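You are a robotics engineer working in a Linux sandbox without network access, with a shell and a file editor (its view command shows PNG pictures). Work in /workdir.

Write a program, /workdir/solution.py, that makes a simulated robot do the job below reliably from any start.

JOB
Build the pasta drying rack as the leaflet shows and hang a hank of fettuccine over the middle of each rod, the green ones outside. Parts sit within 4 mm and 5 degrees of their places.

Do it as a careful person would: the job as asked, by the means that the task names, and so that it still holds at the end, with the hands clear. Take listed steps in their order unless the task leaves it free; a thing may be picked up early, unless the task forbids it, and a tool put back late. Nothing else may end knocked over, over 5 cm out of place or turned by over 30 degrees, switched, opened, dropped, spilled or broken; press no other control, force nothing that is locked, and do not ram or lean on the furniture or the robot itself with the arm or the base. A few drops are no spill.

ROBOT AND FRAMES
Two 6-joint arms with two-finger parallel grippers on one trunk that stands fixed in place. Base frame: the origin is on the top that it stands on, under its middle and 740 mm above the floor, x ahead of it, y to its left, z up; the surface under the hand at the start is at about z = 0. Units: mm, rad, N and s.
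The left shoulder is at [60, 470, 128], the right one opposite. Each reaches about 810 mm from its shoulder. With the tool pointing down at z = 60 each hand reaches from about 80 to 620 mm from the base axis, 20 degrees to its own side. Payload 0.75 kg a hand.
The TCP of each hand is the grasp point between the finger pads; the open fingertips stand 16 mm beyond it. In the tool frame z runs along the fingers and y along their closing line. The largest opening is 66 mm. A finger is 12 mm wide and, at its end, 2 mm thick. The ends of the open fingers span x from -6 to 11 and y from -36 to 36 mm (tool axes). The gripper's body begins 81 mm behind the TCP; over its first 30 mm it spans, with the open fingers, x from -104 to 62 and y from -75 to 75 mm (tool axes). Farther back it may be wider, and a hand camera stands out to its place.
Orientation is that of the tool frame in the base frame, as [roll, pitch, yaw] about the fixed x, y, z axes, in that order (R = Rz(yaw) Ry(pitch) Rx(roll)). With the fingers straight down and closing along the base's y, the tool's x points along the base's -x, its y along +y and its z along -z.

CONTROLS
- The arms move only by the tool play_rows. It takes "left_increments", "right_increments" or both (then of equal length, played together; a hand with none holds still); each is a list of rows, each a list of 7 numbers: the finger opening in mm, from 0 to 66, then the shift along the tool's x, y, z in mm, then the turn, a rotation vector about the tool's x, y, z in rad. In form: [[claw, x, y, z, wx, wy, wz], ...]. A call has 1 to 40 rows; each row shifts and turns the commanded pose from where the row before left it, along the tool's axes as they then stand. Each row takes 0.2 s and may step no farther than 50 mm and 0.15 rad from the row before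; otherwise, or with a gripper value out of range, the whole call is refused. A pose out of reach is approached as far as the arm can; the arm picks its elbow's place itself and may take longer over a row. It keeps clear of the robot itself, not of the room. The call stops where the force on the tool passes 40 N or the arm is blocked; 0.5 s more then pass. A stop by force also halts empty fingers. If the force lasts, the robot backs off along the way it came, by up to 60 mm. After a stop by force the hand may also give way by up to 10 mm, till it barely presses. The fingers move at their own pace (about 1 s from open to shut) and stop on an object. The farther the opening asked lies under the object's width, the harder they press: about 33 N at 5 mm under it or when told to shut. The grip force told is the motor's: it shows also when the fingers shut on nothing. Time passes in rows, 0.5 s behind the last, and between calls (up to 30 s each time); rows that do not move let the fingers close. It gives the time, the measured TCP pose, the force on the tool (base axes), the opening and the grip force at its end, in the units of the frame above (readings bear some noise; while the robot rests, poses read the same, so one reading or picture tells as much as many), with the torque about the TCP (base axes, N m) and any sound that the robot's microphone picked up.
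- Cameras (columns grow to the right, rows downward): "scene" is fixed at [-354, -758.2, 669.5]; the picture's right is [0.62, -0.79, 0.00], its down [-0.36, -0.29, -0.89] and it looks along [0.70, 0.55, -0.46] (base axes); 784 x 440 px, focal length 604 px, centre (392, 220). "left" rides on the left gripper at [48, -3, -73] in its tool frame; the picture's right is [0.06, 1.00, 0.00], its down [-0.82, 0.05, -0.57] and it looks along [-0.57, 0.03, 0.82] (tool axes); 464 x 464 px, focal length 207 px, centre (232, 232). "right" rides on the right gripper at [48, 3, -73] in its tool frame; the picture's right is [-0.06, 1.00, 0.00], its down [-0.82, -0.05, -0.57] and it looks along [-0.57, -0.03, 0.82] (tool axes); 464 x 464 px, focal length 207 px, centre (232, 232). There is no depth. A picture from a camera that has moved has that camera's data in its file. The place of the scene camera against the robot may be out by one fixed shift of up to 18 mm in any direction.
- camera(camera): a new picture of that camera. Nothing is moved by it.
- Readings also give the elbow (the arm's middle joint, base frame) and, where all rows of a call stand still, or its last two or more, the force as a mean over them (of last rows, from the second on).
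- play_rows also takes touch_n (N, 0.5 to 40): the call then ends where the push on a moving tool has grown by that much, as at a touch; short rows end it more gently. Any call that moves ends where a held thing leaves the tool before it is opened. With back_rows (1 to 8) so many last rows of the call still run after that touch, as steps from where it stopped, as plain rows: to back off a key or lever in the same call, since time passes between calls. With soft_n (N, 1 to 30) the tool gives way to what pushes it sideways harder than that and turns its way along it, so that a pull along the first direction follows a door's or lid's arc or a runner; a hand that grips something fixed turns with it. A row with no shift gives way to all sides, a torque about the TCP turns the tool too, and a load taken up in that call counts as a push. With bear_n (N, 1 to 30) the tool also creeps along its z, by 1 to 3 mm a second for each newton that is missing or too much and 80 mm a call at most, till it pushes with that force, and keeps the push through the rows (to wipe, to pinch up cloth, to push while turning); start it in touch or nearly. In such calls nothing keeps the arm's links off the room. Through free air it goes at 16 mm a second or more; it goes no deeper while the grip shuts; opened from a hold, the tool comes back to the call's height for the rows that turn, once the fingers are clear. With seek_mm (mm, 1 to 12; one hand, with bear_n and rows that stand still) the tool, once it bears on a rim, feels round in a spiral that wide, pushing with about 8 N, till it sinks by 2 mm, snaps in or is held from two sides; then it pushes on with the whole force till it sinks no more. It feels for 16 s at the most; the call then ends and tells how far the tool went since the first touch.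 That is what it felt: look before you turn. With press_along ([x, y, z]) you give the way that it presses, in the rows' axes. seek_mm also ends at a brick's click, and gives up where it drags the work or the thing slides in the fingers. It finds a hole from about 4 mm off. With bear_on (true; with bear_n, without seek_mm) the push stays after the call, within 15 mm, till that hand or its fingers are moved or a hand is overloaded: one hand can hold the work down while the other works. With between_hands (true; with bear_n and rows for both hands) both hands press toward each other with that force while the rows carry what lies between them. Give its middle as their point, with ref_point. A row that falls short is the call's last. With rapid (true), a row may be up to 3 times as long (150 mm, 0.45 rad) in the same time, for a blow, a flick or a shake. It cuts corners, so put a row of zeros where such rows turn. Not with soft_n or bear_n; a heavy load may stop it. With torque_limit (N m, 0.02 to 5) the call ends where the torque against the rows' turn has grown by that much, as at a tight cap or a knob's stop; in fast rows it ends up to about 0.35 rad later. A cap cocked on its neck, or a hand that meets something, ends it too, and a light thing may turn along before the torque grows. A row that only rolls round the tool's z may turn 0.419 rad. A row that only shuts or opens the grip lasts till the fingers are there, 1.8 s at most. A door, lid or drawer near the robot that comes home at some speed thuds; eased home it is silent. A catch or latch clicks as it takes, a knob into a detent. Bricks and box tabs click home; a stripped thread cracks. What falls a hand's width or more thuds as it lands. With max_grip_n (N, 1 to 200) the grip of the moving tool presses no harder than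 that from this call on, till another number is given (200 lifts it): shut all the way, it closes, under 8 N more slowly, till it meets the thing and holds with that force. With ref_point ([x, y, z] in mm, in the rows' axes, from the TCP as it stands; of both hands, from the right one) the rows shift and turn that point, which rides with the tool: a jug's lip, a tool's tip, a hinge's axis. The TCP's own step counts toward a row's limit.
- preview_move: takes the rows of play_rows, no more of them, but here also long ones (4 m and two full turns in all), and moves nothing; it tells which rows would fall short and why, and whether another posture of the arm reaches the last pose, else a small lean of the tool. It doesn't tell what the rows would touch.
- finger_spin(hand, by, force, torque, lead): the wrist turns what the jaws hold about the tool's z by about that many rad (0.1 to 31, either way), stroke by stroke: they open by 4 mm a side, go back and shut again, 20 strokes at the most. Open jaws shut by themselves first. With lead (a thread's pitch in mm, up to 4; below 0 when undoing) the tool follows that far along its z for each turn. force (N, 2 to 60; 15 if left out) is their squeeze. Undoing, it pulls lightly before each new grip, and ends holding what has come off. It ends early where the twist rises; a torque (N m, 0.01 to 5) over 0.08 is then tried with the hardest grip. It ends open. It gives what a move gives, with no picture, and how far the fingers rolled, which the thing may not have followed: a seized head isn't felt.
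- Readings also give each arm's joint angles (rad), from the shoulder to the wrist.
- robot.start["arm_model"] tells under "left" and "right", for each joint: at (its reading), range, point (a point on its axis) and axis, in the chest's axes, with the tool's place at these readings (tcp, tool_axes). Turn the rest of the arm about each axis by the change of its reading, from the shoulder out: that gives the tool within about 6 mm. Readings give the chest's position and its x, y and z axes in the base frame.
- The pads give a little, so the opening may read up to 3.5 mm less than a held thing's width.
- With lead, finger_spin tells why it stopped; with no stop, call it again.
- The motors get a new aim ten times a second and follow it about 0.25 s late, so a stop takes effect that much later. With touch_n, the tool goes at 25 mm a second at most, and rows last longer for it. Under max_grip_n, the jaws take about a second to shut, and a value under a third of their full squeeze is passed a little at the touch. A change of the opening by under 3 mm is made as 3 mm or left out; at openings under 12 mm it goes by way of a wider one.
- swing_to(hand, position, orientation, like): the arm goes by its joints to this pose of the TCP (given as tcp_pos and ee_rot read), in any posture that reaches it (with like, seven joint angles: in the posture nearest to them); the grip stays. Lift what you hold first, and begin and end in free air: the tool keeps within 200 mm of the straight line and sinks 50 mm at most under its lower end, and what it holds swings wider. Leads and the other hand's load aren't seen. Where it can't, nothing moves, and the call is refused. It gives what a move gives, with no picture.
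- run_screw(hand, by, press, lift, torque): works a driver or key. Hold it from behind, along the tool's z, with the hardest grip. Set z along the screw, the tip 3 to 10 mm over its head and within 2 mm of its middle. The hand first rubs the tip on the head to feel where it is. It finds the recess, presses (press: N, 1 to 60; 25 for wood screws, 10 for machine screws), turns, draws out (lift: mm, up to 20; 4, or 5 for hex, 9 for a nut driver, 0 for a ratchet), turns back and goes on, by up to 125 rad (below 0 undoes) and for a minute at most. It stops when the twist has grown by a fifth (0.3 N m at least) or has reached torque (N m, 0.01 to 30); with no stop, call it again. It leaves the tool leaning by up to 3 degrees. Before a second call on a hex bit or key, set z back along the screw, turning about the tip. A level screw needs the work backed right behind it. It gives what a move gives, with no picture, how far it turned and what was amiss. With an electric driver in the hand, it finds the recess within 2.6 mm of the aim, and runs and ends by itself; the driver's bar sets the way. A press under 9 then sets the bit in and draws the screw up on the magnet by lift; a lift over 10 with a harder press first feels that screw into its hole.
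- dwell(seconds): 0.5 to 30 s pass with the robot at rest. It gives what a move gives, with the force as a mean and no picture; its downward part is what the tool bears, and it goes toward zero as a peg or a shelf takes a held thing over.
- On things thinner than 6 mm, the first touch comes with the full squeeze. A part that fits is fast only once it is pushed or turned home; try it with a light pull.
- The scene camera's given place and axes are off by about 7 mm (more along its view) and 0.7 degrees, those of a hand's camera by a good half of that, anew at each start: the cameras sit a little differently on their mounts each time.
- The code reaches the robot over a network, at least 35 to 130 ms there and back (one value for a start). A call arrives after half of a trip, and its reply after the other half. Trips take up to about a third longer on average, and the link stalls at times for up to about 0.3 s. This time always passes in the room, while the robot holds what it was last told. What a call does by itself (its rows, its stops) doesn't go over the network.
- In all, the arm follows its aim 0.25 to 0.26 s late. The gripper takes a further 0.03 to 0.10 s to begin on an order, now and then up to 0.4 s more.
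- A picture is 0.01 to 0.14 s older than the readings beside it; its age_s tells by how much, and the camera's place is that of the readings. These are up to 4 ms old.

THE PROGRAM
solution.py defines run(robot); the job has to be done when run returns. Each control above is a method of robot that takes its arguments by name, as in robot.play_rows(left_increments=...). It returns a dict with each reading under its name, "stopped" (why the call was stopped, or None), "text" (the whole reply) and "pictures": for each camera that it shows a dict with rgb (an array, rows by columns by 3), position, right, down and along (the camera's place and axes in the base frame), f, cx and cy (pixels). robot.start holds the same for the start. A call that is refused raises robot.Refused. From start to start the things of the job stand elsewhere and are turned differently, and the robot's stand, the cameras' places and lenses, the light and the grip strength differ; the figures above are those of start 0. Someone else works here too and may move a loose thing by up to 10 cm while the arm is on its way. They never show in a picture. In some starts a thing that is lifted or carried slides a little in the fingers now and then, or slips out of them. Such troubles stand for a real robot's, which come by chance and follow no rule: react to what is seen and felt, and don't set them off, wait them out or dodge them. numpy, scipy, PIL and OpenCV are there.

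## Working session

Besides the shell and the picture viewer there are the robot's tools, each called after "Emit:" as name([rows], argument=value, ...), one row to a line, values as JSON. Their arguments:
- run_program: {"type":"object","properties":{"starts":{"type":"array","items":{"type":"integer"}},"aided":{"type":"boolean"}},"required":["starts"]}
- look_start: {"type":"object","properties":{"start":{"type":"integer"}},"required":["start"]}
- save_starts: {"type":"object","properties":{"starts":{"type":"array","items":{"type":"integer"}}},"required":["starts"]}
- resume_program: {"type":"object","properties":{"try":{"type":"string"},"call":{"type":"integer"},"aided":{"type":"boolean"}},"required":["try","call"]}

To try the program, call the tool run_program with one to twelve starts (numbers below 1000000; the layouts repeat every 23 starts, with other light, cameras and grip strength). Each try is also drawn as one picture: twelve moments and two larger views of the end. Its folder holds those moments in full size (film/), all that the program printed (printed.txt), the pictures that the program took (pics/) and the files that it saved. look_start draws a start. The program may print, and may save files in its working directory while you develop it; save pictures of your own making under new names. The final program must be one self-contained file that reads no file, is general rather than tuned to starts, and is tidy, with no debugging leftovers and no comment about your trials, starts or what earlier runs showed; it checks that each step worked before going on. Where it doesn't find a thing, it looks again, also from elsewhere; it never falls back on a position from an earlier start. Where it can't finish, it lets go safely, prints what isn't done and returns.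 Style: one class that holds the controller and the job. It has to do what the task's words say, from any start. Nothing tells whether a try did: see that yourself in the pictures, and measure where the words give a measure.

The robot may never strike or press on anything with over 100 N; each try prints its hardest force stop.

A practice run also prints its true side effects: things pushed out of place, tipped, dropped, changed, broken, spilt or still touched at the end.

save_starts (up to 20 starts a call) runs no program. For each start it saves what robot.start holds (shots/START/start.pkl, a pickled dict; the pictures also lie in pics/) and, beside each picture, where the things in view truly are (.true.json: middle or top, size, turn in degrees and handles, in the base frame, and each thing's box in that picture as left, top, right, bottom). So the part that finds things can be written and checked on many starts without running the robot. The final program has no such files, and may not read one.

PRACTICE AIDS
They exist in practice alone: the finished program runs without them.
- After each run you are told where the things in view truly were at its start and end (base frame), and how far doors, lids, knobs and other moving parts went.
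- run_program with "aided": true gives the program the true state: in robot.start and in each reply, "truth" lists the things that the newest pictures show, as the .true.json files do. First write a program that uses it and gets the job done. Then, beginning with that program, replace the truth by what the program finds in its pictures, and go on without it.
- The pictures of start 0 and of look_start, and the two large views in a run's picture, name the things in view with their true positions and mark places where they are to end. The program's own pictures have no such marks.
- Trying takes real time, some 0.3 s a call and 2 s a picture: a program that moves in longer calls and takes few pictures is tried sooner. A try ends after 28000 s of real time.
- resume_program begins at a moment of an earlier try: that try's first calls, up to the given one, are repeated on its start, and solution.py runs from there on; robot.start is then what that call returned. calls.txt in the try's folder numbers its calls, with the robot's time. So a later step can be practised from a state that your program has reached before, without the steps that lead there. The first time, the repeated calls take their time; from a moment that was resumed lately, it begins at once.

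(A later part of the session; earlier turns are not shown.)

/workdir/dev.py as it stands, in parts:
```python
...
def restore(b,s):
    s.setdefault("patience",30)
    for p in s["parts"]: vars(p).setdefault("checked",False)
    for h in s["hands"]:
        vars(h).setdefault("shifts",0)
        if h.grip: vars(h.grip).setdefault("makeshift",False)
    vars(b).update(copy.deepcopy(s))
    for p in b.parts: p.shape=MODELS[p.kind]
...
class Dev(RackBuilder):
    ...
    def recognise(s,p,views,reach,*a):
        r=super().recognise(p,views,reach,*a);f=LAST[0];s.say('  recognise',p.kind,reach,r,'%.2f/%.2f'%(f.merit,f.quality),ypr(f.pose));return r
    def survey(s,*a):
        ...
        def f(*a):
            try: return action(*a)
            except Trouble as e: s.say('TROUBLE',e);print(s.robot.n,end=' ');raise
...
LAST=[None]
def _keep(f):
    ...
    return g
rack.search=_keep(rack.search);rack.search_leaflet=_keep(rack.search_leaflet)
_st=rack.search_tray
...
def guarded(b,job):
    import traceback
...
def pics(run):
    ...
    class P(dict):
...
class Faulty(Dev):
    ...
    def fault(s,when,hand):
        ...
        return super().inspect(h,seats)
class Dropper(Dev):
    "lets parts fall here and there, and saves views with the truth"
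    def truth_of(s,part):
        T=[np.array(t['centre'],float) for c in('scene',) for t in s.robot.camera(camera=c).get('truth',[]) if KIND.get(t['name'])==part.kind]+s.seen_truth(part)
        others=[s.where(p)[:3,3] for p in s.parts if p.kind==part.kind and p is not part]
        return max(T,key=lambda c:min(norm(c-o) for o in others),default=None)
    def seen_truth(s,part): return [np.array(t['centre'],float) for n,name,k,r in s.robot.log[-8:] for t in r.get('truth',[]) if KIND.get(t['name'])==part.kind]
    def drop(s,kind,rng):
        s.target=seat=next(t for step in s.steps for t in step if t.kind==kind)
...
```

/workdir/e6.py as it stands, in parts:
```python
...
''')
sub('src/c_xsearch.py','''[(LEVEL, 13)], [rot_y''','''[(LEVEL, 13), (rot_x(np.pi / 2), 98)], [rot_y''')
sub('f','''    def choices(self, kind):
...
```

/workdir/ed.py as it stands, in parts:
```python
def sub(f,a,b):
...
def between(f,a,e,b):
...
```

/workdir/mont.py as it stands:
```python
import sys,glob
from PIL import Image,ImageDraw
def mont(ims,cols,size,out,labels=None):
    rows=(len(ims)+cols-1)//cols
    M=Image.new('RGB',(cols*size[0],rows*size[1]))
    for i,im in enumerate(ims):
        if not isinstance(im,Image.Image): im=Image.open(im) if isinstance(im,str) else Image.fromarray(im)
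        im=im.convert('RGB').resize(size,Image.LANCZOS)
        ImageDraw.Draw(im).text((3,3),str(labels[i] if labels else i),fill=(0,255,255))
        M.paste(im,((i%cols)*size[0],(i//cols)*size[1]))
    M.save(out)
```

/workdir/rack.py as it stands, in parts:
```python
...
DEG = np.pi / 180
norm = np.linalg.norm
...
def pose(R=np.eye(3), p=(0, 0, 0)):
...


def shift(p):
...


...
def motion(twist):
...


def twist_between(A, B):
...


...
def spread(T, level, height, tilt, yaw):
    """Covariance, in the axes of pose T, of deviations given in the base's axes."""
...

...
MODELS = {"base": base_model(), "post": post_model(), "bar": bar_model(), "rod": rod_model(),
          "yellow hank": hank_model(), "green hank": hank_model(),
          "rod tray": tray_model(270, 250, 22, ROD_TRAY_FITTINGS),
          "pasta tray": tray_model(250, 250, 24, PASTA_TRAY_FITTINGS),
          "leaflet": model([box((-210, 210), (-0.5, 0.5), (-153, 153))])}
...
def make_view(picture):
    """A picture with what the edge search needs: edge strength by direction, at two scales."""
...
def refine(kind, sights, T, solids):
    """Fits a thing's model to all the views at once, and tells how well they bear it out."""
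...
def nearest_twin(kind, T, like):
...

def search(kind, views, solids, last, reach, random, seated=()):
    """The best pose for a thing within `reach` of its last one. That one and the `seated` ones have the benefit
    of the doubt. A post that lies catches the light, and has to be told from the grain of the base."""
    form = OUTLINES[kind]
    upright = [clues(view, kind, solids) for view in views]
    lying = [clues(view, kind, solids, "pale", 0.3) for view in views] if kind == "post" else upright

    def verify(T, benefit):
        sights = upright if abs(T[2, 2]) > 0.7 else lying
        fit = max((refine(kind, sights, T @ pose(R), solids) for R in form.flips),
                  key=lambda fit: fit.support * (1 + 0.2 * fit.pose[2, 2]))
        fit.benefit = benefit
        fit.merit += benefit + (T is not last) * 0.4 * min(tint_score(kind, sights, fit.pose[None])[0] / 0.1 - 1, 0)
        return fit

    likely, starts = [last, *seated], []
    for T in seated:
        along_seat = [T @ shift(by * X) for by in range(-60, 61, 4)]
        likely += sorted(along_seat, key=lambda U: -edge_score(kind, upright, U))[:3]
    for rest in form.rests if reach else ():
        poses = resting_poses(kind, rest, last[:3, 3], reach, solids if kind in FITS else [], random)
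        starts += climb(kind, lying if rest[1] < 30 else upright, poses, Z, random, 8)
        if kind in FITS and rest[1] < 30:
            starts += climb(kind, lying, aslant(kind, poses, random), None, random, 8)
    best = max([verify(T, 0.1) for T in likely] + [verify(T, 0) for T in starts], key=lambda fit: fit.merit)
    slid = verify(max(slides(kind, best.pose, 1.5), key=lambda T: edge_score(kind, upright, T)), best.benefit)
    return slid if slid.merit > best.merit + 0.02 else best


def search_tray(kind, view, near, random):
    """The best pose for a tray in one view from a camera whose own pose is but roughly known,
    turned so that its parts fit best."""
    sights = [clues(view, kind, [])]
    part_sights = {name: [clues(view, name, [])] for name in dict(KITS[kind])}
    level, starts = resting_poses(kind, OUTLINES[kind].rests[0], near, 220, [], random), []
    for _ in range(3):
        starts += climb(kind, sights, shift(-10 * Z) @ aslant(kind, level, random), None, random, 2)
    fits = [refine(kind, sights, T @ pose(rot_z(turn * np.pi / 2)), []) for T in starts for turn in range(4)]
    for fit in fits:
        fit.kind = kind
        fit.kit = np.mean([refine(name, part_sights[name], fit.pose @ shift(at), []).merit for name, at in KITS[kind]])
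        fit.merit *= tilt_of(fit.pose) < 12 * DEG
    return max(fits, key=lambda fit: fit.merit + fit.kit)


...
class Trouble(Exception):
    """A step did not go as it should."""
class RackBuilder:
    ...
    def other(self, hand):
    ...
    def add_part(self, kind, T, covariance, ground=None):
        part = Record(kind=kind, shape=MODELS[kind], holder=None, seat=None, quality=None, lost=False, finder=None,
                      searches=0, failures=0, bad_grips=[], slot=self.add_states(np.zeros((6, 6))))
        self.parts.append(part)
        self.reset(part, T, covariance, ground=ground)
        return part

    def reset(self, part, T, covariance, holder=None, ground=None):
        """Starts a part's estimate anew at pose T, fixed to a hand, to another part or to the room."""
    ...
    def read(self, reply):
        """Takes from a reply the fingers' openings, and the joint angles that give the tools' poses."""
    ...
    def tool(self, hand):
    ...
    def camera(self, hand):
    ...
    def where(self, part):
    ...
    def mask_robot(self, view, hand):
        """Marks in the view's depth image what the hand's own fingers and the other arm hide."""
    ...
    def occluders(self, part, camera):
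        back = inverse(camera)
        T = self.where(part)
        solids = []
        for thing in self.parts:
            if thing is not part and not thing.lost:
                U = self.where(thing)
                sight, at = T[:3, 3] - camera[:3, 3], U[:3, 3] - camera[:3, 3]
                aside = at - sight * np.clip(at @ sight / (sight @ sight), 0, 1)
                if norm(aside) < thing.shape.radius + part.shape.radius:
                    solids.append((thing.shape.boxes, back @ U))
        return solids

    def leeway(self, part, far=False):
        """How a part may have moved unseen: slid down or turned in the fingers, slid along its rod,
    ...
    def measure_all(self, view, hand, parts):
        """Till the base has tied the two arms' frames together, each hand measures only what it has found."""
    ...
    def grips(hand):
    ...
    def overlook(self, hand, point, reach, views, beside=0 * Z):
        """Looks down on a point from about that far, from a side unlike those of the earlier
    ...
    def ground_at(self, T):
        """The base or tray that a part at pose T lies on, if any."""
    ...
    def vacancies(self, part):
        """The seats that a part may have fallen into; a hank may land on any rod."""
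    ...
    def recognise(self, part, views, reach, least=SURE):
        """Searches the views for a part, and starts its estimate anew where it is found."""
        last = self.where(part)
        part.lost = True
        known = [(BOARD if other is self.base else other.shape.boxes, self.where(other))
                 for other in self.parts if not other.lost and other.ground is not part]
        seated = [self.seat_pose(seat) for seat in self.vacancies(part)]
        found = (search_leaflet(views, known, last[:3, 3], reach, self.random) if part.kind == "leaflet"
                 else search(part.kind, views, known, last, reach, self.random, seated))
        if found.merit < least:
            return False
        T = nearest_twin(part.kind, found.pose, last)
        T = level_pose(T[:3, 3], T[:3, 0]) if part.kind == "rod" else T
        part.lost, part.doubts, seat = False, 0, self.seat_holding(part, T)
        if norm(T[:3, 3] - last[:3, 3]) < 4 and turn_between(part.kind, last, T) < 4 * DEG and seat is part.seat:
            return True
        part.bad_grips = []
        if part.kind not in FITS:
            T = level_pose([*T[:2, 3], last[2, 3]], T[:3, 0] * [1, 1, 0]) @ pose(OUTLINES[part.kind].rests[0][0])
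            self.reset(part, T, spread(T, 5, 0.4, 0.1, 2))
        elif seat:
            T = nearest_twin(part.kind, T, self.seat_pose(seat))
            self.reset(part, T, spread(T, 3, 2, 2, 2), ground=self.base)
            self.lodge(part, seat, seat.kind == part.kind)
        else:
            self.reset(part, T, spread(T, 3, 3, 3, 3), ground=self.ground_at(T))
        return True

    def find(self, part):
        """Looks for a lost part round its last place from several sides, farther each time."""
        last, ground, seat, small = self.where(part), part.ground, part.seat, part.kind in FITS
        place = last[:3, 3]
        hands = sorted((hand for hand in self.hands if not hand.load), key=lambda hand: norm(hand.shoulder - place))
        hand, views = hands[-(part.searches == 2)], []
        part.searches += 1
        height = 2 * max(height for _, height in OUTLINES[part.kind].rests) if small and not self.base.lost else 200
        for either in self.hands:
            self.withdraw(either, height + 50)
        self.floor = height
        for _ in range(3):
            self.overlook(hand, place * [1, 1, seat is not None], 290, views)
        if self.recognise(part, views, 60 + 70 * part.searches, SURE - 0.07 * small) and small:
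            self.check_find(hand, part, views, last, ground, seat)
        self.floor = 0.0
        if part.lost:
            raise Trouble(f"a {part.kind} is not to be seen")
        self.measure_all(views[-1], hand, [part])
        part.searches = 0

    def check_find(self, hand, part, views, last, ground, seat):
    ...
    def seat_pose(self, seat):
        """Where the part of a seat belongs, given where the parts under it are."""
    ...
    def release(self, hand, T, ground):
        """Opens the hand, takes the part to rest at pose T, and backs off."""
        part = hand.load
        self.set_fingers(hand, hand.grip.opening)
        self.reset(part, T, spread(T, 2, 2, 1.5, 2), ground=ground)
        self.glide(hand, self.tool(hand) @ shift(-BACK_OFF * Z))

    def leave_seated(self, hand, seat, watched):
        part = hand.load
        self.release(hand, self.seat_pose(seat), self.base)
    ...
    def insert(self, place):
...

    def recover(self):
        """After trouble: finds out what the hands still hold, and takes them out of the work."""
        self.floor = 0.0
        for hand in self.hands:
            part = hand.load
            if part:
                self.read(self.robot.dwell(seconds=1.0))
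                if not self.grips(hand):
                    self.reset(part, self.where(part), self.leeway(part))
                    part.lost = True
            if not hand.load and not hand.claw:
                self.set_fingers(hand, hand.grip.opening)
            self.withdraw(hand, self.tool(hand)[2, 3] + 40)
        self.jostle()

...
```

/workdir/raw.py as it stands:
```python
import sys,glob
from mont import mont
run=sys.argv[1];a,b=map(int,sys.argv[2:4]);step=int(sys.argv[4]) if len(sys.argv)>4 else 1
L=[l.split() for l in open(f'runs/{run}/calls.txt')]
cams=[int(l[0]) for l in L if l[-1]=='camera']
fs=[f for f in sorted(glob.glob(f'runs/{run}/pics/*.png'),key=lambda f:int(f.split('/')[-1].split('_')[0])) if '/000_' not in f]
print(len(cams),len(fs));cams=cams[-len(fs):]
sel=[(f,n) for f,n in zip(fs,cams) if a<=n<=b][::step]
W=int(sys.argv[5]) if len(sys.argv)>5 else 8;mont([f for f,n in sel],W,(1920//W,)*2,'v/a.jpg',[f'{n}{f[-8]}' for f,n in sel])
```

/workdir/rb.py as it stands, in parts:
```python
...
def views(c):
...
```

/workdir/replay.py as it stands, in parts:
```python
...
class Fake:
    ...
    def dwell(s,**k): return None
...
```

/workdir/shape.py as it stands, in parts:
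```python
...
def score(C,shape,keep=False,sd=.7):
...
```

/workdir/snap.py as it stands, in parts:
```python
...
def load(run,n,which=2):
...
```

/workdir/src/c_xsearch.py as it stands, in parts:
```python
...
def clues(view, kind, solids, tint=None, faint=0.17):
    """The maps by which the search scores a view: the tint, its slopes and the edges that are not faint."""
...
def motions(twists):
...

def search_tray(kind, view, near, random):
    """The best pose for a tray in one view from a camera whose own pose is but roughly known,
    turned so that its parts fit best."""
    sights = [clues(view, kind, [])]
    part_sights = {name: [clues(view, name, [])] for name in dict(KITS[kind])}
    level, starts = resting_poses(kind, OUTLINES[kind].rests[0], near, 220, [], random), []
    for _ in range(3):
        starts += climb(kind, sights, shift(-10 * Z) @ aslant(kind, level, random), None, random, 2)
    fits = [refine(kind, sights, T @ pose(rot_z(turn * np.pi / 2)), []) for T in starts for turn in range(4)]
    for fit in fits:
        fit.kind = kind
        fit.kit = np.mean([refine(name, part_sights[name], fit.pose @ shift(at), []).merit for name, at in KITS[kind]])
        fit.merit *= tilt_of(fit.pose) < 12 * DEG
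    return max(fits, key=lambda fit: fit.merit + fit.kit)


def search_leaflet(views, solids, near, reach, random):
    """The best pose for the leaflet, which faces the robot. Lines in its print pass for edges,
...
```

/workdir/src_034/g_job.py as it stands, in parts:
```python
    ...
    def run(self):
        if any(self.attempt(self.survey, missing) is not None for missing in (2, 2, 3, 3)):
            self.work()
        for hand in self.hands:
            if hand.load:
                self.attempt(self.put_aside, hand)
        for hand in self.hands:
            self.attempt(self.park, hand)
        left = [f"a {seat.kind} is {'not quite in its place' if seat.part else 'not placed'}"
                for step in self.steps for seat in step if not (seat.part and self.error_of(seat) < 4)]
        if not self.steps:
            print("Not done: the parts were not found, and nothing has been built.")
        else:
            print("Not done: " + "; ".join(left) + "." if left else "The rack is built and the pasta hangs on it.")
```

View /workdir/v/a.jpg

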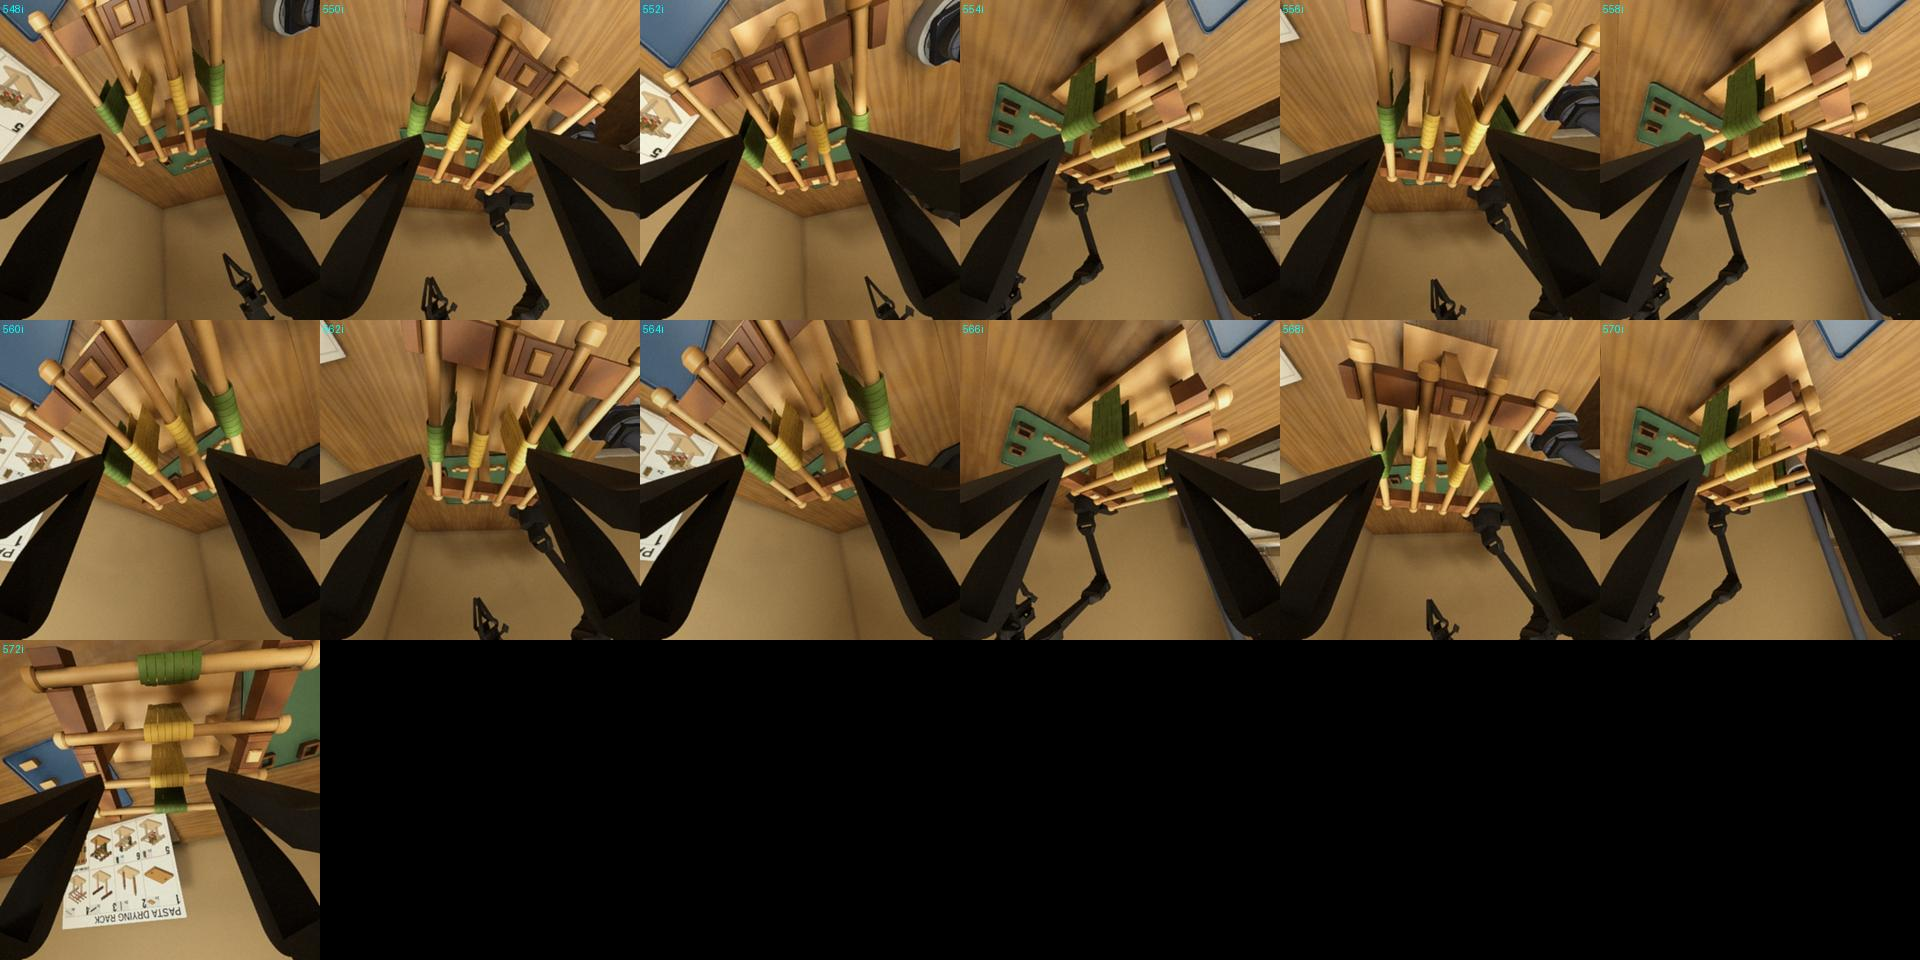

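```bash
cd /workdir && cat > p.py <<'EOF'
from ed import *
X='src/c_xsearch.py'
sub(X,'''def search(kind, views, solids, last, reach, random, seated=()):
    """The best pose for a thing within `reach` of its last one. That one and the `seated` ones have the benefit
    of the doubt. A post that lies catches the light, and has to be told from the grain of the base."""
''','''def search(kind, views, solids, last, reach, random, seated=(), riders=()):
    """The best pose for a thing within `reach` of its last one. That one and the `seated` ones have the benefit
    of the doubt. The `riders` are solids that stand on the thing and hide some of it.
    A post that lies catches the light, and has to be told from the grain of the base."""
''')
sub(X,'''        fit = max((refine(kind, sights, T @ pose(R), solids) for R in form.flips),
''','''        around = solids + [(boxes, nearest_twin(kind, T, last) @ U) for boxes, U in riders]
        fit = max((refine(kind, sights, T @ pose(R), around) for R in form.flips),
''')
sub('e','''        seated = [self.seat_pose(seat) for seat in self.vacancies(part)]
''','''        seated = [self.seat_pose(seat) for seat in self.vacancies(part)]
        riders = [(other.shape.boxes, other.pose) for other in self.parts if other.ground is part]
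''')
sub('e','reach, self.random, seated))','reach, self.random, seated, riders))')
sub('e','''        for _ in range(3):
            self.overlook(hand, place * [1, 1, seat is not None], 290, views)
''','''        heights = [self.where(other)[2, 3] for other in self.parts if other.seat and part is self.base]
        place[2] = place[2] if seat else 0.6 * max(heights, default=0)
        for _ in range(3):
            self.overlook(hand, place, 290, views)
        if ground and not ground.lost and ground.doubts > 2:
            raise Trouble(f"the {ground.kind} is not where it was")
''')
sub('e','''        place = last[:3, 3]
        hands = sorted''','''        place = last[:3, 3].copy()
        hands = sorted''')
sub('e','''        self.measure_all(views[-1], hand, [part])
        part.searches = 0
''','''        part.searches, riders = 0, [other for other in self.parts if other.ground is part and not other.searches]
        for rider in riders:
            rider.lost, rider.doubts = False, 0
        self.measure_all(views[-1], hand, [part, *riders])
''')
EOF
python3 p.py && sh build.sh && awk 'length>120' rack.py; grep -n -A36 "def find(self" rack.py
```

```text
1610:    def find(self, part):
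1611-        """Looks for a lost part round its last place from several sides, farther each time."""
1612-        last, ground, seat, small = self.where(part), part.ground, part.seat, part.kind in FITS
1613-        place = last[:3, 3].copy()
1614-        hands = sorted((hand for hand in self.hands if not hand.load), key=lambda hand: norm(hand.shoulder - place))
1615-        hand, views = hands[-(part.searches == 2)], []
1616-        part.searches += 1
1617-        height = 2 * max(height for _, height in OUTLINES[part.kind].rests) if small and not self.base.lost else 200
1618-        for either in self.hands:
1619-            self.withdraw(either, height + 50)
1620-        self.floor = height
1621-        heights = [self.where(other)[2, 3] for other in self.parts if other.seat and part is self.base]
1622-        place[2] = place[2] if seat else 0.6 * max(heights, default=0)
1623-        for _ in range(3):
1624-            self.overlook(hand, place, 290, views)
1625-        if ground and not ground.lost and ground.doubts > 2:
1626-            raise Trouble(f"the {ground.kind} is not where it was")
1627-        if self.recognise(part, views, 60 + 70 * part.searches, SURE - 0.07 * small) and small:
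1628-            self.check_find(hand, part, views, last, ground, seat)
1629-        self.floor = 0.0
1630-        if part.lost:
1631-            raise Trouble(f"a {part.kind} is not to be seen")
1632-        part.searches, riders = 0, [other for other in self.parts if other.ground is part and not other.searches]
1633-        for rider in riders:
1634-            rider.lost, rider.doubts = False, 0
1635-        self.measure_all(views[-1], hand, [part, *riders])
1636-
1637-    def check_find(self, hand, part, views, last, ground, seat):
1638-        """Looks from nearer by at what has been taken for a part. Till that bears it out,
1639-        the part may still be at its last pose, on its ground and in its seat."""
1640-        fences, sure = self.fences, False
1641-        try:
1642-            self.fences = fences + ([(part.shape.boxes, last)] if ground else [])
1643-            for _ in range(2):
1644-                self.overlook(hand, self.where(part)[:3, 3], 170, views)
1645-            sure = self.recognise(part, views[-3:], 15, SURE + 0.06)
1646-        finally:
```

Emit:
resume_program(try="038_start257", call=548)

```text
start 257: the program ran to its end; ended at 901 s after 24 calls; force stops 0; side effects: none; picture: runs/043_start257/film.png
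truly, at the start (base frame, mm): drying rack base middle [253.0, -48.0, 12.0], turned 75.0 degrees; rack post middle [417.0, 265.0, 101.0], turned -90.0 degrees; notched arm middle [325.0, -247.0, 17.0], turned -90.0 degrees; rack post middle [417.0, 170.0, 101.0], turned -90.0 degrees; notched arm middle [325.0, -307.0, 17.0], turned -90.0 degrees; drying rod middle [230.0, 245.0, 22.0], turned -90.0 degrees; spinach fettuccine hank middle [235.0, -395.0, 59.0], turned -90.0 degrees; drying rod middle [273.0, 245.0, 22.0], turned -90.0 degrees; egg fettuccine hank middle [295.0, -395.0, 59.0], turned -90.0 degrees; drying rod middle [316.0, 245.0, 22.0], turned -90.0 degrees; egg fettuccine hank middle [495.0, -415.0, 38.0], turned 90.0 degrees; drying rod middle [359.0, 245.0, 22.0], turned -90.0 degrees; spinach fettuccine hank middle [355.0, -395.0, 59.0], turned -90.0 degrees; pasta tray middle [325.0, -335.0, 12.0], turned -90.0 degrees; rod tray middle [325.0, 245.0, 11.0], turned -90.0 degrees; leaflet middle [611.0, -333.0, 133.0], turned -88.0 degrees
truly, at the end (base frame, mm): drying rack base middle [253.0, -48.0, 12.0], turned 76.0 degrees; rack post middle [229.0, -140.0, 101.0], turned -104.0 degrees; notched arm middle [229.0, -140.0, 182.0], turned 76.0 degrees; rack post middle [277.0, 44.0, 101.0], turned -104.0 degrees; notched arm middle [277.0, 44.0, 182.0], turned 76.0 degrees; drying rod middle [282.0, -55.0, 189.0], turned 76.0 degrees; spinach fettuccine hank middle [175.0, -27.0, 143.0], turned 76.0 degrees; drying rod middle [224.0, -41.0, 189.0], turned 75.0 degrees; egg fettuccine hank middle [281.0, -57.0, 143.0], turned 75.0 degrees; drying rod middle [175.0, -27.0, 189.0], turned 76.0 degrees; egg fettuccine hank middle [223.0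, -42.0, 143.0], turned -105.0 degrees; drying rod middle [331.0, -69.0, 189.0], turned 75.0 degrees; spinach fettuccine hank middle [331.0, -69.0, 143.0], turned 75.0 degrees; rod tray middle [325.0, 245.0, 11.0], turned -90.0 degrees
548 find base
0 False [-0. -0. -0. -0.  0.  0.]
554 find base
1 False [ 0.4  1.6  0.1  0.2  0.  -0.1]
560 find base
566 Trouble: a base is not to be seen
2 True [-21.5  23.2  -0.   -0.    0.    4.4]
566 find base
3 False [-0.   1.3  0.   0.2  0.1 -0.1]
```

```bash
cd /workdir && cat runs/043_start257/log.txt; cat > bb.py <<'EOF'
"offline: finding the base under the rack, from the inspection views of logged runs"
from dev import *
import glob
rng=np.random.default_rng(int(sys.argv[1]))
for run in [d[5:-8] for d in sorted(glob.glob('runs/03[578]*/dev.pkl'))][int(sys.argv[1])::2][:int(sys.argv[2])]:
    L=[l.split() for l in open(f'runs/{run}/log.txt')];P,_,_=pics(run);o=[]
    for i,w in enumerate(L):
        if len(w)>1 and w[1]=='INSPECT':
            ns=[int(x[0]) for x in L[:i] if len(x)>1 and x[1]=='look'][-2:];views=[]
            for n in ns:
                name,_,s=pickle.load(open(f'runs/{run}/ov/{n:03d}.pkl','rb'));b=Dev.__new__(Dev);restore(b,s);h=b.hands[name=='right']
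                v=make_view(P[n]);v.eye=Record(pose=b.camera(h));b.mask_robot(v,h);views.append(v)
            k=sum(p.seat is not None for p in b.parts)
            if k not in(2,4,8,10,12) or any(x.startswith(f'{k}:') for x in o): continue
            true=b.base.pose.copy();b.base.pose=true@motion(np.r_[rng.normal(size=2)*35,0,0,0,rng.normal()*10*DEG]);b.say=lambda *a:0
            r=b.recognise(b.base,views,130);f=LAST[0];e=twist_between(true,nearest_twin('base',f.pose,true))
            o.append('%d:%s%.2f/%.2f(%.0f,%.0f)'%(k,'+' if r else '-',f.merit,f.quality,norm(e[:3]),norm(e[3:])/DEG))
    print(run,*o,flush=True)
EOF
export OMP_NUM_THREADS=1 OPENBLAS_NUM_THREADS=1; python3 bb.py 0 8 & python3 bb.py 1 8; wait
```

```text
548 TRUE (249,-49,11 y-105 t0)
548 FIND base (249,-49,11 y-105 t0)
550   look r le100/19
552   look r 
554   look r pa95/29
554   recognise base 130 True 1.30/0.89 (248,-49,11 y-105 t1)
554 found (249,-49,11 y-105 t0)
554 TRUE (249,-49,11 y-105 t0)
554 FIND base (267,-34,11 y-102 t0)
556   look r le100/18
558   look r 
560   look r pa100/15
560   recognise base 130 True 1.15/0.83 (248,-52,13 y-105 t2)
560 found (250,-50,11 y-105 t0)
560 TRUE (249,-49,11 y-105 t0)
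560 FIND base (277,-34,11 y-100 t0)
562   look r le100/19
564   look r 
566   look r le100/23
566   recognise base 130 False 0.92/0.64 (251,-37,7 y75 t5)
566 TROUBLE a base is not to be seen
566 TRUE (249,-49,11 y-105 t0)
566 FIND base (247,-64,11 y-96 t0)
568   look r le100/22
570   look r 
572   look r pa98/35
572   recognise base 130 True 1.25/0.92 (248,-49,11 y-104 t1)
572 found (250,-49,11 y-105 t0)
572 DONE t 900.8 cpu 16
035_start201 2:+1.30/0.90(0,0) 4:+1.25/0.85(1,1) 8:+1.15/0.86(48,0) 10:+1.07/0.82(1,1) 12:-0.84/0.64(47,6)
035_start200 2:+1.45/0.95(0,0) 4:+1.20/0.90(1,0) 8:+1.16/0.87(1,1) 10:+1.02/0.75(101,3) 12:-0.80/0.61(66,3)
035_start202 2:+1.33/0.93(0,1) 4:+1.27/0.90(1,1) 8:+1.17/0.89(0,0) 10:+1.16/0.90(0,0) 12:-0.86/0.62(121,4)
035_start203 2:+1.33/0.93(1,1) 4:+1.20/0.84(1,0) 8:+1.11/0.82(0,0) 10:-0.77/0.52(59,90) 12:-0.65/0.45(158,89)
035_start205 2:+1.36/0.96(0,0) 4:+1.29/0.90(0,0) 8:+1.19/0.83(1,0) 10:-0.81/0.53(45,1) 12:-0.83/0.62(87,86)
035_start204 2:+1.35/0.95(0,0) 4:+1.28/0.88(0,0) 8:+1.23/0.89(0,0) 10:-0.78/0.53(190,7) 12:-0.78/0.53(147,1)
035_start207 2:+1.43/0.93(1,0) 4:+1.29/0.90(0,0) 8:+1.16/0.86(1,1) 10:-0.79/0.63(86,2) 12:-0.67/0.54(162,12)
035_start206 2:+1.27/0.87(0,0) 4:+1.30/0.91(0,0) 8:+1.35/0.85(8,11) 10:-0.75/0.49(102,6) 12:-0.69/0.46(176,3)
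035_start209 2:+1.36/0.96(1,0) 4:+1.14/0.82(1,1) 8:+1.16/0.84(1,1) 10:-0.88/0.66(40,8) 12:+1.09/0.82(0,1)
035_start208 2:+1.31/0.91(0,0) 4:+1.33/0.93(1,0) 8:+1.16/0.83(1,1) 10:-0.83/0.59(38,5) 12:+1.07/0.86(1,1)
035_start211 2:+1.31/0.91(0,1) 4:+1.32/0.92(1,0) 8:+1.22/0.82(10,7) 10:+1.21/0.92(1,1) 12:-0.96/0.74(3,1)
035_start210 2:+1.34/0.94(0,0) 4:+1.27/0.87(0,0) 8:+1.26/0.88(1,1) 10:-0.89/0.64(36,8) 12:-0.83/0.69(103,10)
037_start216 2:+1.34/0.94(0,0) 4:+1.28/0.90(0,0) 8:+1.09/0.84(2,6) 10:-0.75/0.51(62,5) 12:-0.66/0.49(40,11)
037_start234 2:+1.34/0.94(1,0) 4:+1.28/0.88(0,0) 8:-0.96/0.72(16,1) 10:+1.21/0.88(0,0) 12:-0.73/0.57(90,1)
037_start236 2:+1.35/0.95(1,0) 4:+1.28/0.90(0,0) 8:+1.22/0.87(5,4)
037_start239 2:+1.29/0.89(0,0) 4:+1.30/0.90(1,0) 8:+1.19/0.88(1,0) 10:+1.15/0.81(1,1) 12:-0.85/0.64(131,19)
```

```bash
cd /workdir && for f in runs/02[89]*/printed.txt runs/03*/printed.txt runs/040*/printed.txt; do if ! grep -q "FAULT\|plan\| OK \|MISS" $f; then x=$(grep -h " find \|is not where" $f | sed 's/Trouble: the//; s/ is not where it was/?/' | head -6 | tr '\n' ';'); [ -n "$x" ] && echo "${f:5:13} $x"; fi; done
```

```text
028_start102/  rod?;
028_start104/  post?;
028_start105/  green hank?;
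028_start112/  base?;
029_start104/ 43  base?;46 find base;57  base?;60 find base;70  base?;73 find base;
029_start105/ 33 find yellow hank;
029_start112/ 124  bar?;126 find bar;381 find green hank;
035_start208/ 35 find rod;
035_start211/ 33 find yellow hank;
036_start212/  bar?;
037_start216/ 35 find bar;
037_start234/ 33 find yellow hank;
037_start236/ 35 find yellow hank;338  yellow hank?;340 find yellow hank;
037_start239/ 35 find bar;
037_start241/ 33 find yellow hank;152 find bar;
037_start243/ 35 find yellow hank;
038_start234/ 33 find leaflet;40 find yellow hank;
038_start236/ 35 find yellow hank;141  bar?;143 find bar;168 find bar;361 find yellow hank;373 find leaflet;
038_start243/ 35 find yellow hank;
038_start257/ 33 find yellow hank;
038_start259/ 35 find leaflet;42 find yellow hank;
040_start322/  bar?;
```

```bash
cd /workdir && cat > p.py <<'EOF'
from ed import *
X='src/c_xsearch.py'
sub(X,'''def search(kind, views, solids, last, reach, random, seated=(), riders=()):
    """The best pose for a thing within `reach` of its last one. That one and the `seated` ones have the benefit
    of the doubt. The `riders` are solids that stand on the thing and hide some of it.
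    A post that lies catches the light, and has to be told from the grain of the base."""
''','''def search(kind, views, solids, last, reach, random, seated=()):
    """The best pose for a thing within `reach` of its last one. That one and the `seated` ones have the benefit
    of the doubt. A post that lies catches the light, and has to be told from the grain of the base."""
''')
sub(X,'''        around = solids + [(boxes, nearest_twin(kind, T, last) @ U) for boxes, U in riders]
        fit = max((refine(kind, sights, T @ pose(R), around) for R in form.flips),
''','''        fit = max((refine(kind, sights, T @ pose(R), solids) for R in form.flips),
''')
sub(X,'def search_tray(','''def search_rack(members, views, solids, last, reach, random):
    """The best pose for the base when the rack hides it: by all the rack's members, each a kind and its pose."""
    def best_of(twists, count, score, *more):
        poses = last @ motions(twists)
        return twists[np.argsort(-sum(score(kind, sights[kind], poses @ U, *more) for kind, U in members))[:count]]

    sights = {kind: [clues(view, kind, solids) for view in views] for kind in dict(members)}
    size = np.array([1, 1, 0, 0, 0, 0.005])
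    twists = best_of(random.uniform(-reach, reach, (30000, 6)) * size, 4000, tint_score)
    for stage in range(8):
        best = best_of(twists, 40, outline_score, int(stage > 3))
        twists = np.vstack([best, np.repeat(best, 15, 0) + random.normal(size=(600, 6)) * size * 10 * 0.7 ** stage])
    T = last @ motion(best[0])
    rack = [(MODELS[kind].boxes, T @ U) for kind, U in members]
    fits = [refine(kind, sights[kind], T @ U, rack[:i] + rack[i + 1:]) for i, (kind, U) in enumerate(members)]
    return Record(pose=T, merit=np.median([fit.merit for fit in fits]), quality=np.median([fit.quality for fit in fits]))


def search_tray(''')
between('e','        seated = [self.seat_pose(seat) for seat in self.vacancies(part)]','        if found.merit < least:','''        members = [(other.kind, other.pose) for other in self.parts if other.seat and part is self.base]
        if members:
            found = search_rack([("base", np.eye(4)), *members], views, known, last, reach, self.random)
        elif part.kind == "leaflet":
            found = search_leaflet(views, known, last[:3, 3], reach, self.random)
        else:
            seated = [self.seat_pose(seat) for seat in self.vacancies(part)]
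            found = search(part.kind, views, known, last, reach, self.random, seated)
''')
sub('dev.py','rack.search=_keep(rack.search);','rack.search_rack=_keep(rack.search_rack);rack.search=_keep(rack.search);')
EOF
python3 p.py && sh build.sh; export OMP_NUM_THREADS=1 OPENBLAS_NUM_THREADS=1; time (python3 bb.py 0 8 & python3 bb.py 1 8; wait)
```

```text
035_start201 2:+1.26/0.86(1,0) 4:+1.21/0.86(0,0) 8:+1.02/0.83(2,0) 10:+1.14/0.85(0,0) 12:+1.14/0.82(0,0)
035_start200 2:+1.28/0.89(1,1) 4:+1.20/0.86(1,0) 8:+1.18/0.84(0,0) 10:+1.17/0.84(1,0) 12:+1.16/0.83(0,0)
035_start202 2:+1.28/0.92(1,0) 4:+1.19/0.88(0,0) 8:+1.18/0.87(1,0) 10:+1.15/0.86(0,0) 12:-0.81/0.66(2,1)
035_start203 2:+1.22/0.86(0,0) 4:+1.12/0.83(0,0) 8:+1.13/0.85(0,1) 10:+1.04/0.81(1,0) 12:+1.06/0.79(1,0)
035_start204 2:+1.20/0.84(0,0) 4:+1.15/0.82(0,0) 8:+1.08/0.83(0,0) 10:+1.13/0.80(0,0) 12:+1.09/0.82(1,0)
035_start205 2:+1.18/0.80(1,0) 4:+1.22/0.83(0,0) 8:+1.22/0.86(0,0) 10:+1.06/0.80(0,0) 12:+1.11/0.80(1,0)
035_start206 2:+1.18/0.85(0,0) 4:+1.28/0.90(0,0) 8:+1.09/0.82(1,0) 10:+1.20/0.85(1,0) 12:+1.11/0.83(0,0)
035_start207 2:+1.21/0.91(0,0) 4:+1.18/0.90(0,0) 8:+1.18/0.88(0,0) 10:+1.18/0.87(1,0) 12:+1.17/0.84(0,0)
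035_start208 2:+1.21/0.86(0,0) 4:+1.20/0.83(1,0) 8:+1.12/0.79(0,0) 10:+1.07/0.81(0,0) 12:+1.15/0.84(0,0)
035_start209 2:+1.31/0.93(0,0) 4:+1.17/0.88(1,0) 8:+1.19/0.84(0,0) 10:+1.15/0.86(1,0) 12:+1.07/0.81(0,0)
035_start210 2:+1.22/0.84(0,0) 4:+1.28/0.88(0,0) 8:+1.21/0.86(1,0) 10:+1.09/0.79(1,0) 12:+1.19/0.84(0,0)
035_start211 2:+1.30/0.90(0,0) 4:+1.09/0.85(0,0) 8:+1.17/0.83(0,0) 10:+1.13/0.82(0,0) 12:+1.15/0.81(0,0)
037_start216 2:+1.18/0.84(1,1) 4:+1.16/0.84(1,0) 8:+1.04/0.82(1,0) 10:+1.14/0.84(0,0) 12:+1.18/0.82(1,0)
037_start234 2:+1.30/0.90(1,1) 4:+1.07/0.86(1,0) 8:+1.03/0.81(1,0) 10:+1.16/0.79(1,0) 12:+1.08/0.78(1,0)
037_start236 2:+1.28/0.88(1,1) 4:+1.22/0.89(0,0) 8:+1.15/0.84(0,0)
037_start239 2:+1.16/0.84(1,0) 4:+1.23/0.83(0,0) 8:+1.18/0.82(0,0) 10:+1.17/0.82(0,0) 12:+1.18/0.83(0,0)
real	2m18.849s
user	4m18.492s
sys	0m3.822s
```

```bash
cd /workdir && grep -n "dwell" runs/040_start315/calls.txt | head; python3 raw.py 040_start315 60 135 1 8
```

```text
46:46 151.3 s dwell
442:442 831.8 s dwell
212 212
```

View /workdir/v/a.jpg

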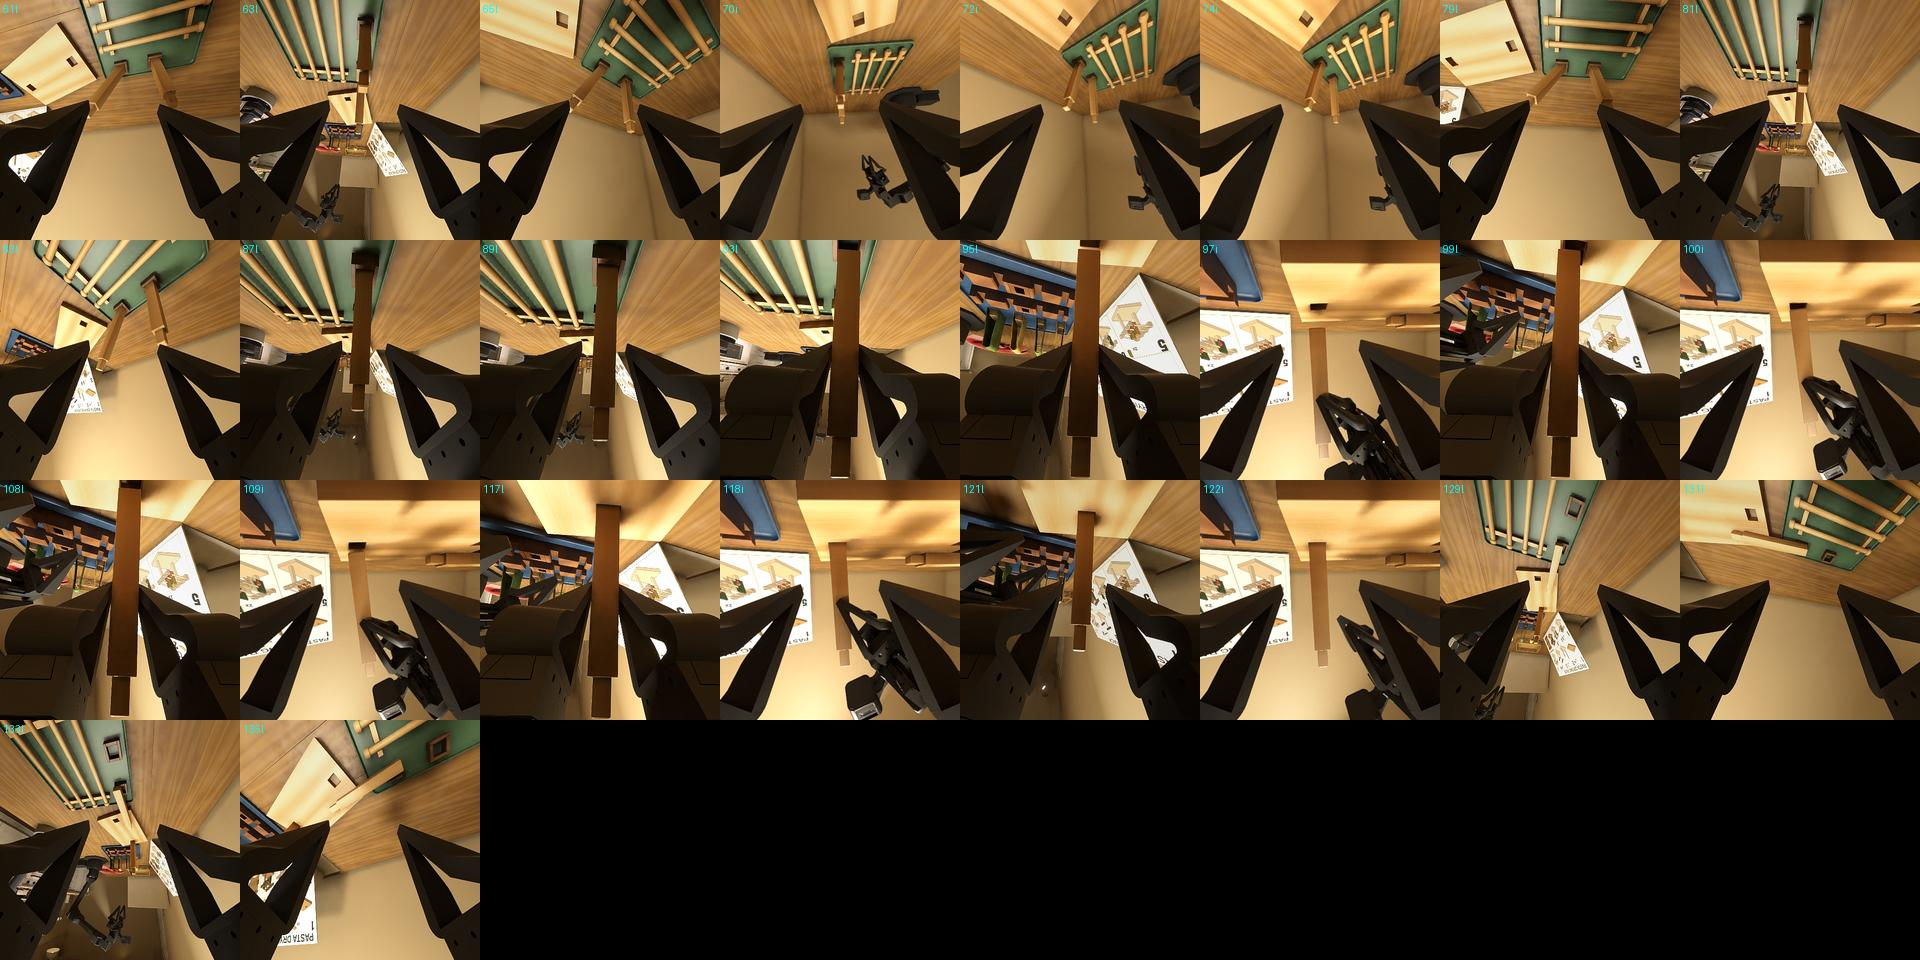

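```bash
cd /workdir && cat > p.py <<'EOF'
from ed import *
sub('d','''        part = Record(kind=kind, shape=MODELS[kind], holder=None, seat=None, quality=None, lost=False, finder=None,
                      searches=0, failures=0, bad_grips=[], slot''','''        part = Record(kind=kind, shape=MODELS[kind], holder=None, seat=None, quality=None, lost=False, finder=None,
                      origin=T, searches=0, failures=0, bad_grips=[], slot''')
sub('g','''        T = self.where(part)
        self.reset(part, T, spread(T, 1.2, 0.8, 2, 2), hand)
''','''        part.origin = T = self.where(part)
        self.reset(part, T, spread(T, 1.2, 0.8, 2, 2), hand)
''')
sub('g','''    def recover(self):
''','''    def note_fall(self, part):
        """Takes in that a part has slipped out of the fingers. Just over the place where it was
        picked up, it has most likely fallen back."""
        T, ground = self.where(part), None
        if norm((T - part.origin)[:2, 3]) < 25:
            T, ground = part.origin, self.ground_at(part.origin)
        self.reset(part, T, spread(T, 3, 3, 3, 3), ground=ground)
        part.lost = True

    def recover(self):
''')
sub('g','''            part = hand.load
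            if part:
                self.read(self.robot.dwell(seconds=1.0))
                if not self.grips(hand):
                    self.reset(part, self.where(part), self.leeway(part))
                    part.lost = True
''','''            if hand.load:
                self.read(self.robot.dwell(seconds=1.0))
                if not self.grips(hand):
                    self.note_fall(hand.load)
''')
sub('src/c_xsearch.py','''    return Record(pose=T, merit=np.median([fit.merit for fit in fits]), quality=np.median([fit.quality for fit in fits]))
''','''    return Record(pose=T, merit=np.median([fit.merit for fit in fits]))
''')
sub('dev.py',"'%.2f/%.2f'%(f.merit,f.quality)","'%.2f/%.2f'%(f.merit,getattr(f,'quality',0))")
sub('dev.py','''vars(p).setdefault("checked",False)''','''vars(p).setdefault("checked",False);vars(p).setdefault("origin",np.eye(4))''')
sub('dev.py','''class Dropper(Dev):''','''class Slipper(Faulty):
    "lets parts slip back early in the lift"
    def glide(s,hand,T,pace=14.,free=True):
        if hand.load and pace==12 and ('early',hand.load.kind) in s.todo:
            super().glide(hand,shift(12*Z)@s.tool(hand),pace);s.fault('early',hand)
        super().glide(hand,T,pace,free)
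class Dropper(Dev):''')
EOF
python3 p.py && sh build.sh && awk 'length>120' rack.py; : > counter
cat > solution.py <<'EOF'
import sys;sys.path.insert(0,'/workdir')
from dev import *
Y_,G_='yellow hank','green hank'
Slipper.plans=[[('early','post'),('early','rod'),('early',G_)],[('early','post'),('early','bar'),('early',Y_)],[('lift','post'),('lift',Y_)],[('early','post'),('lift','bar'),('lift','rod')],[('lift','post'),('in',Y_),('lift',G_)],[('early','post'),('hover','rod'),('in',G_)]]
def run(robot): guarded(Slipper(robot),full)
EOF
```

```text
(no output)
```

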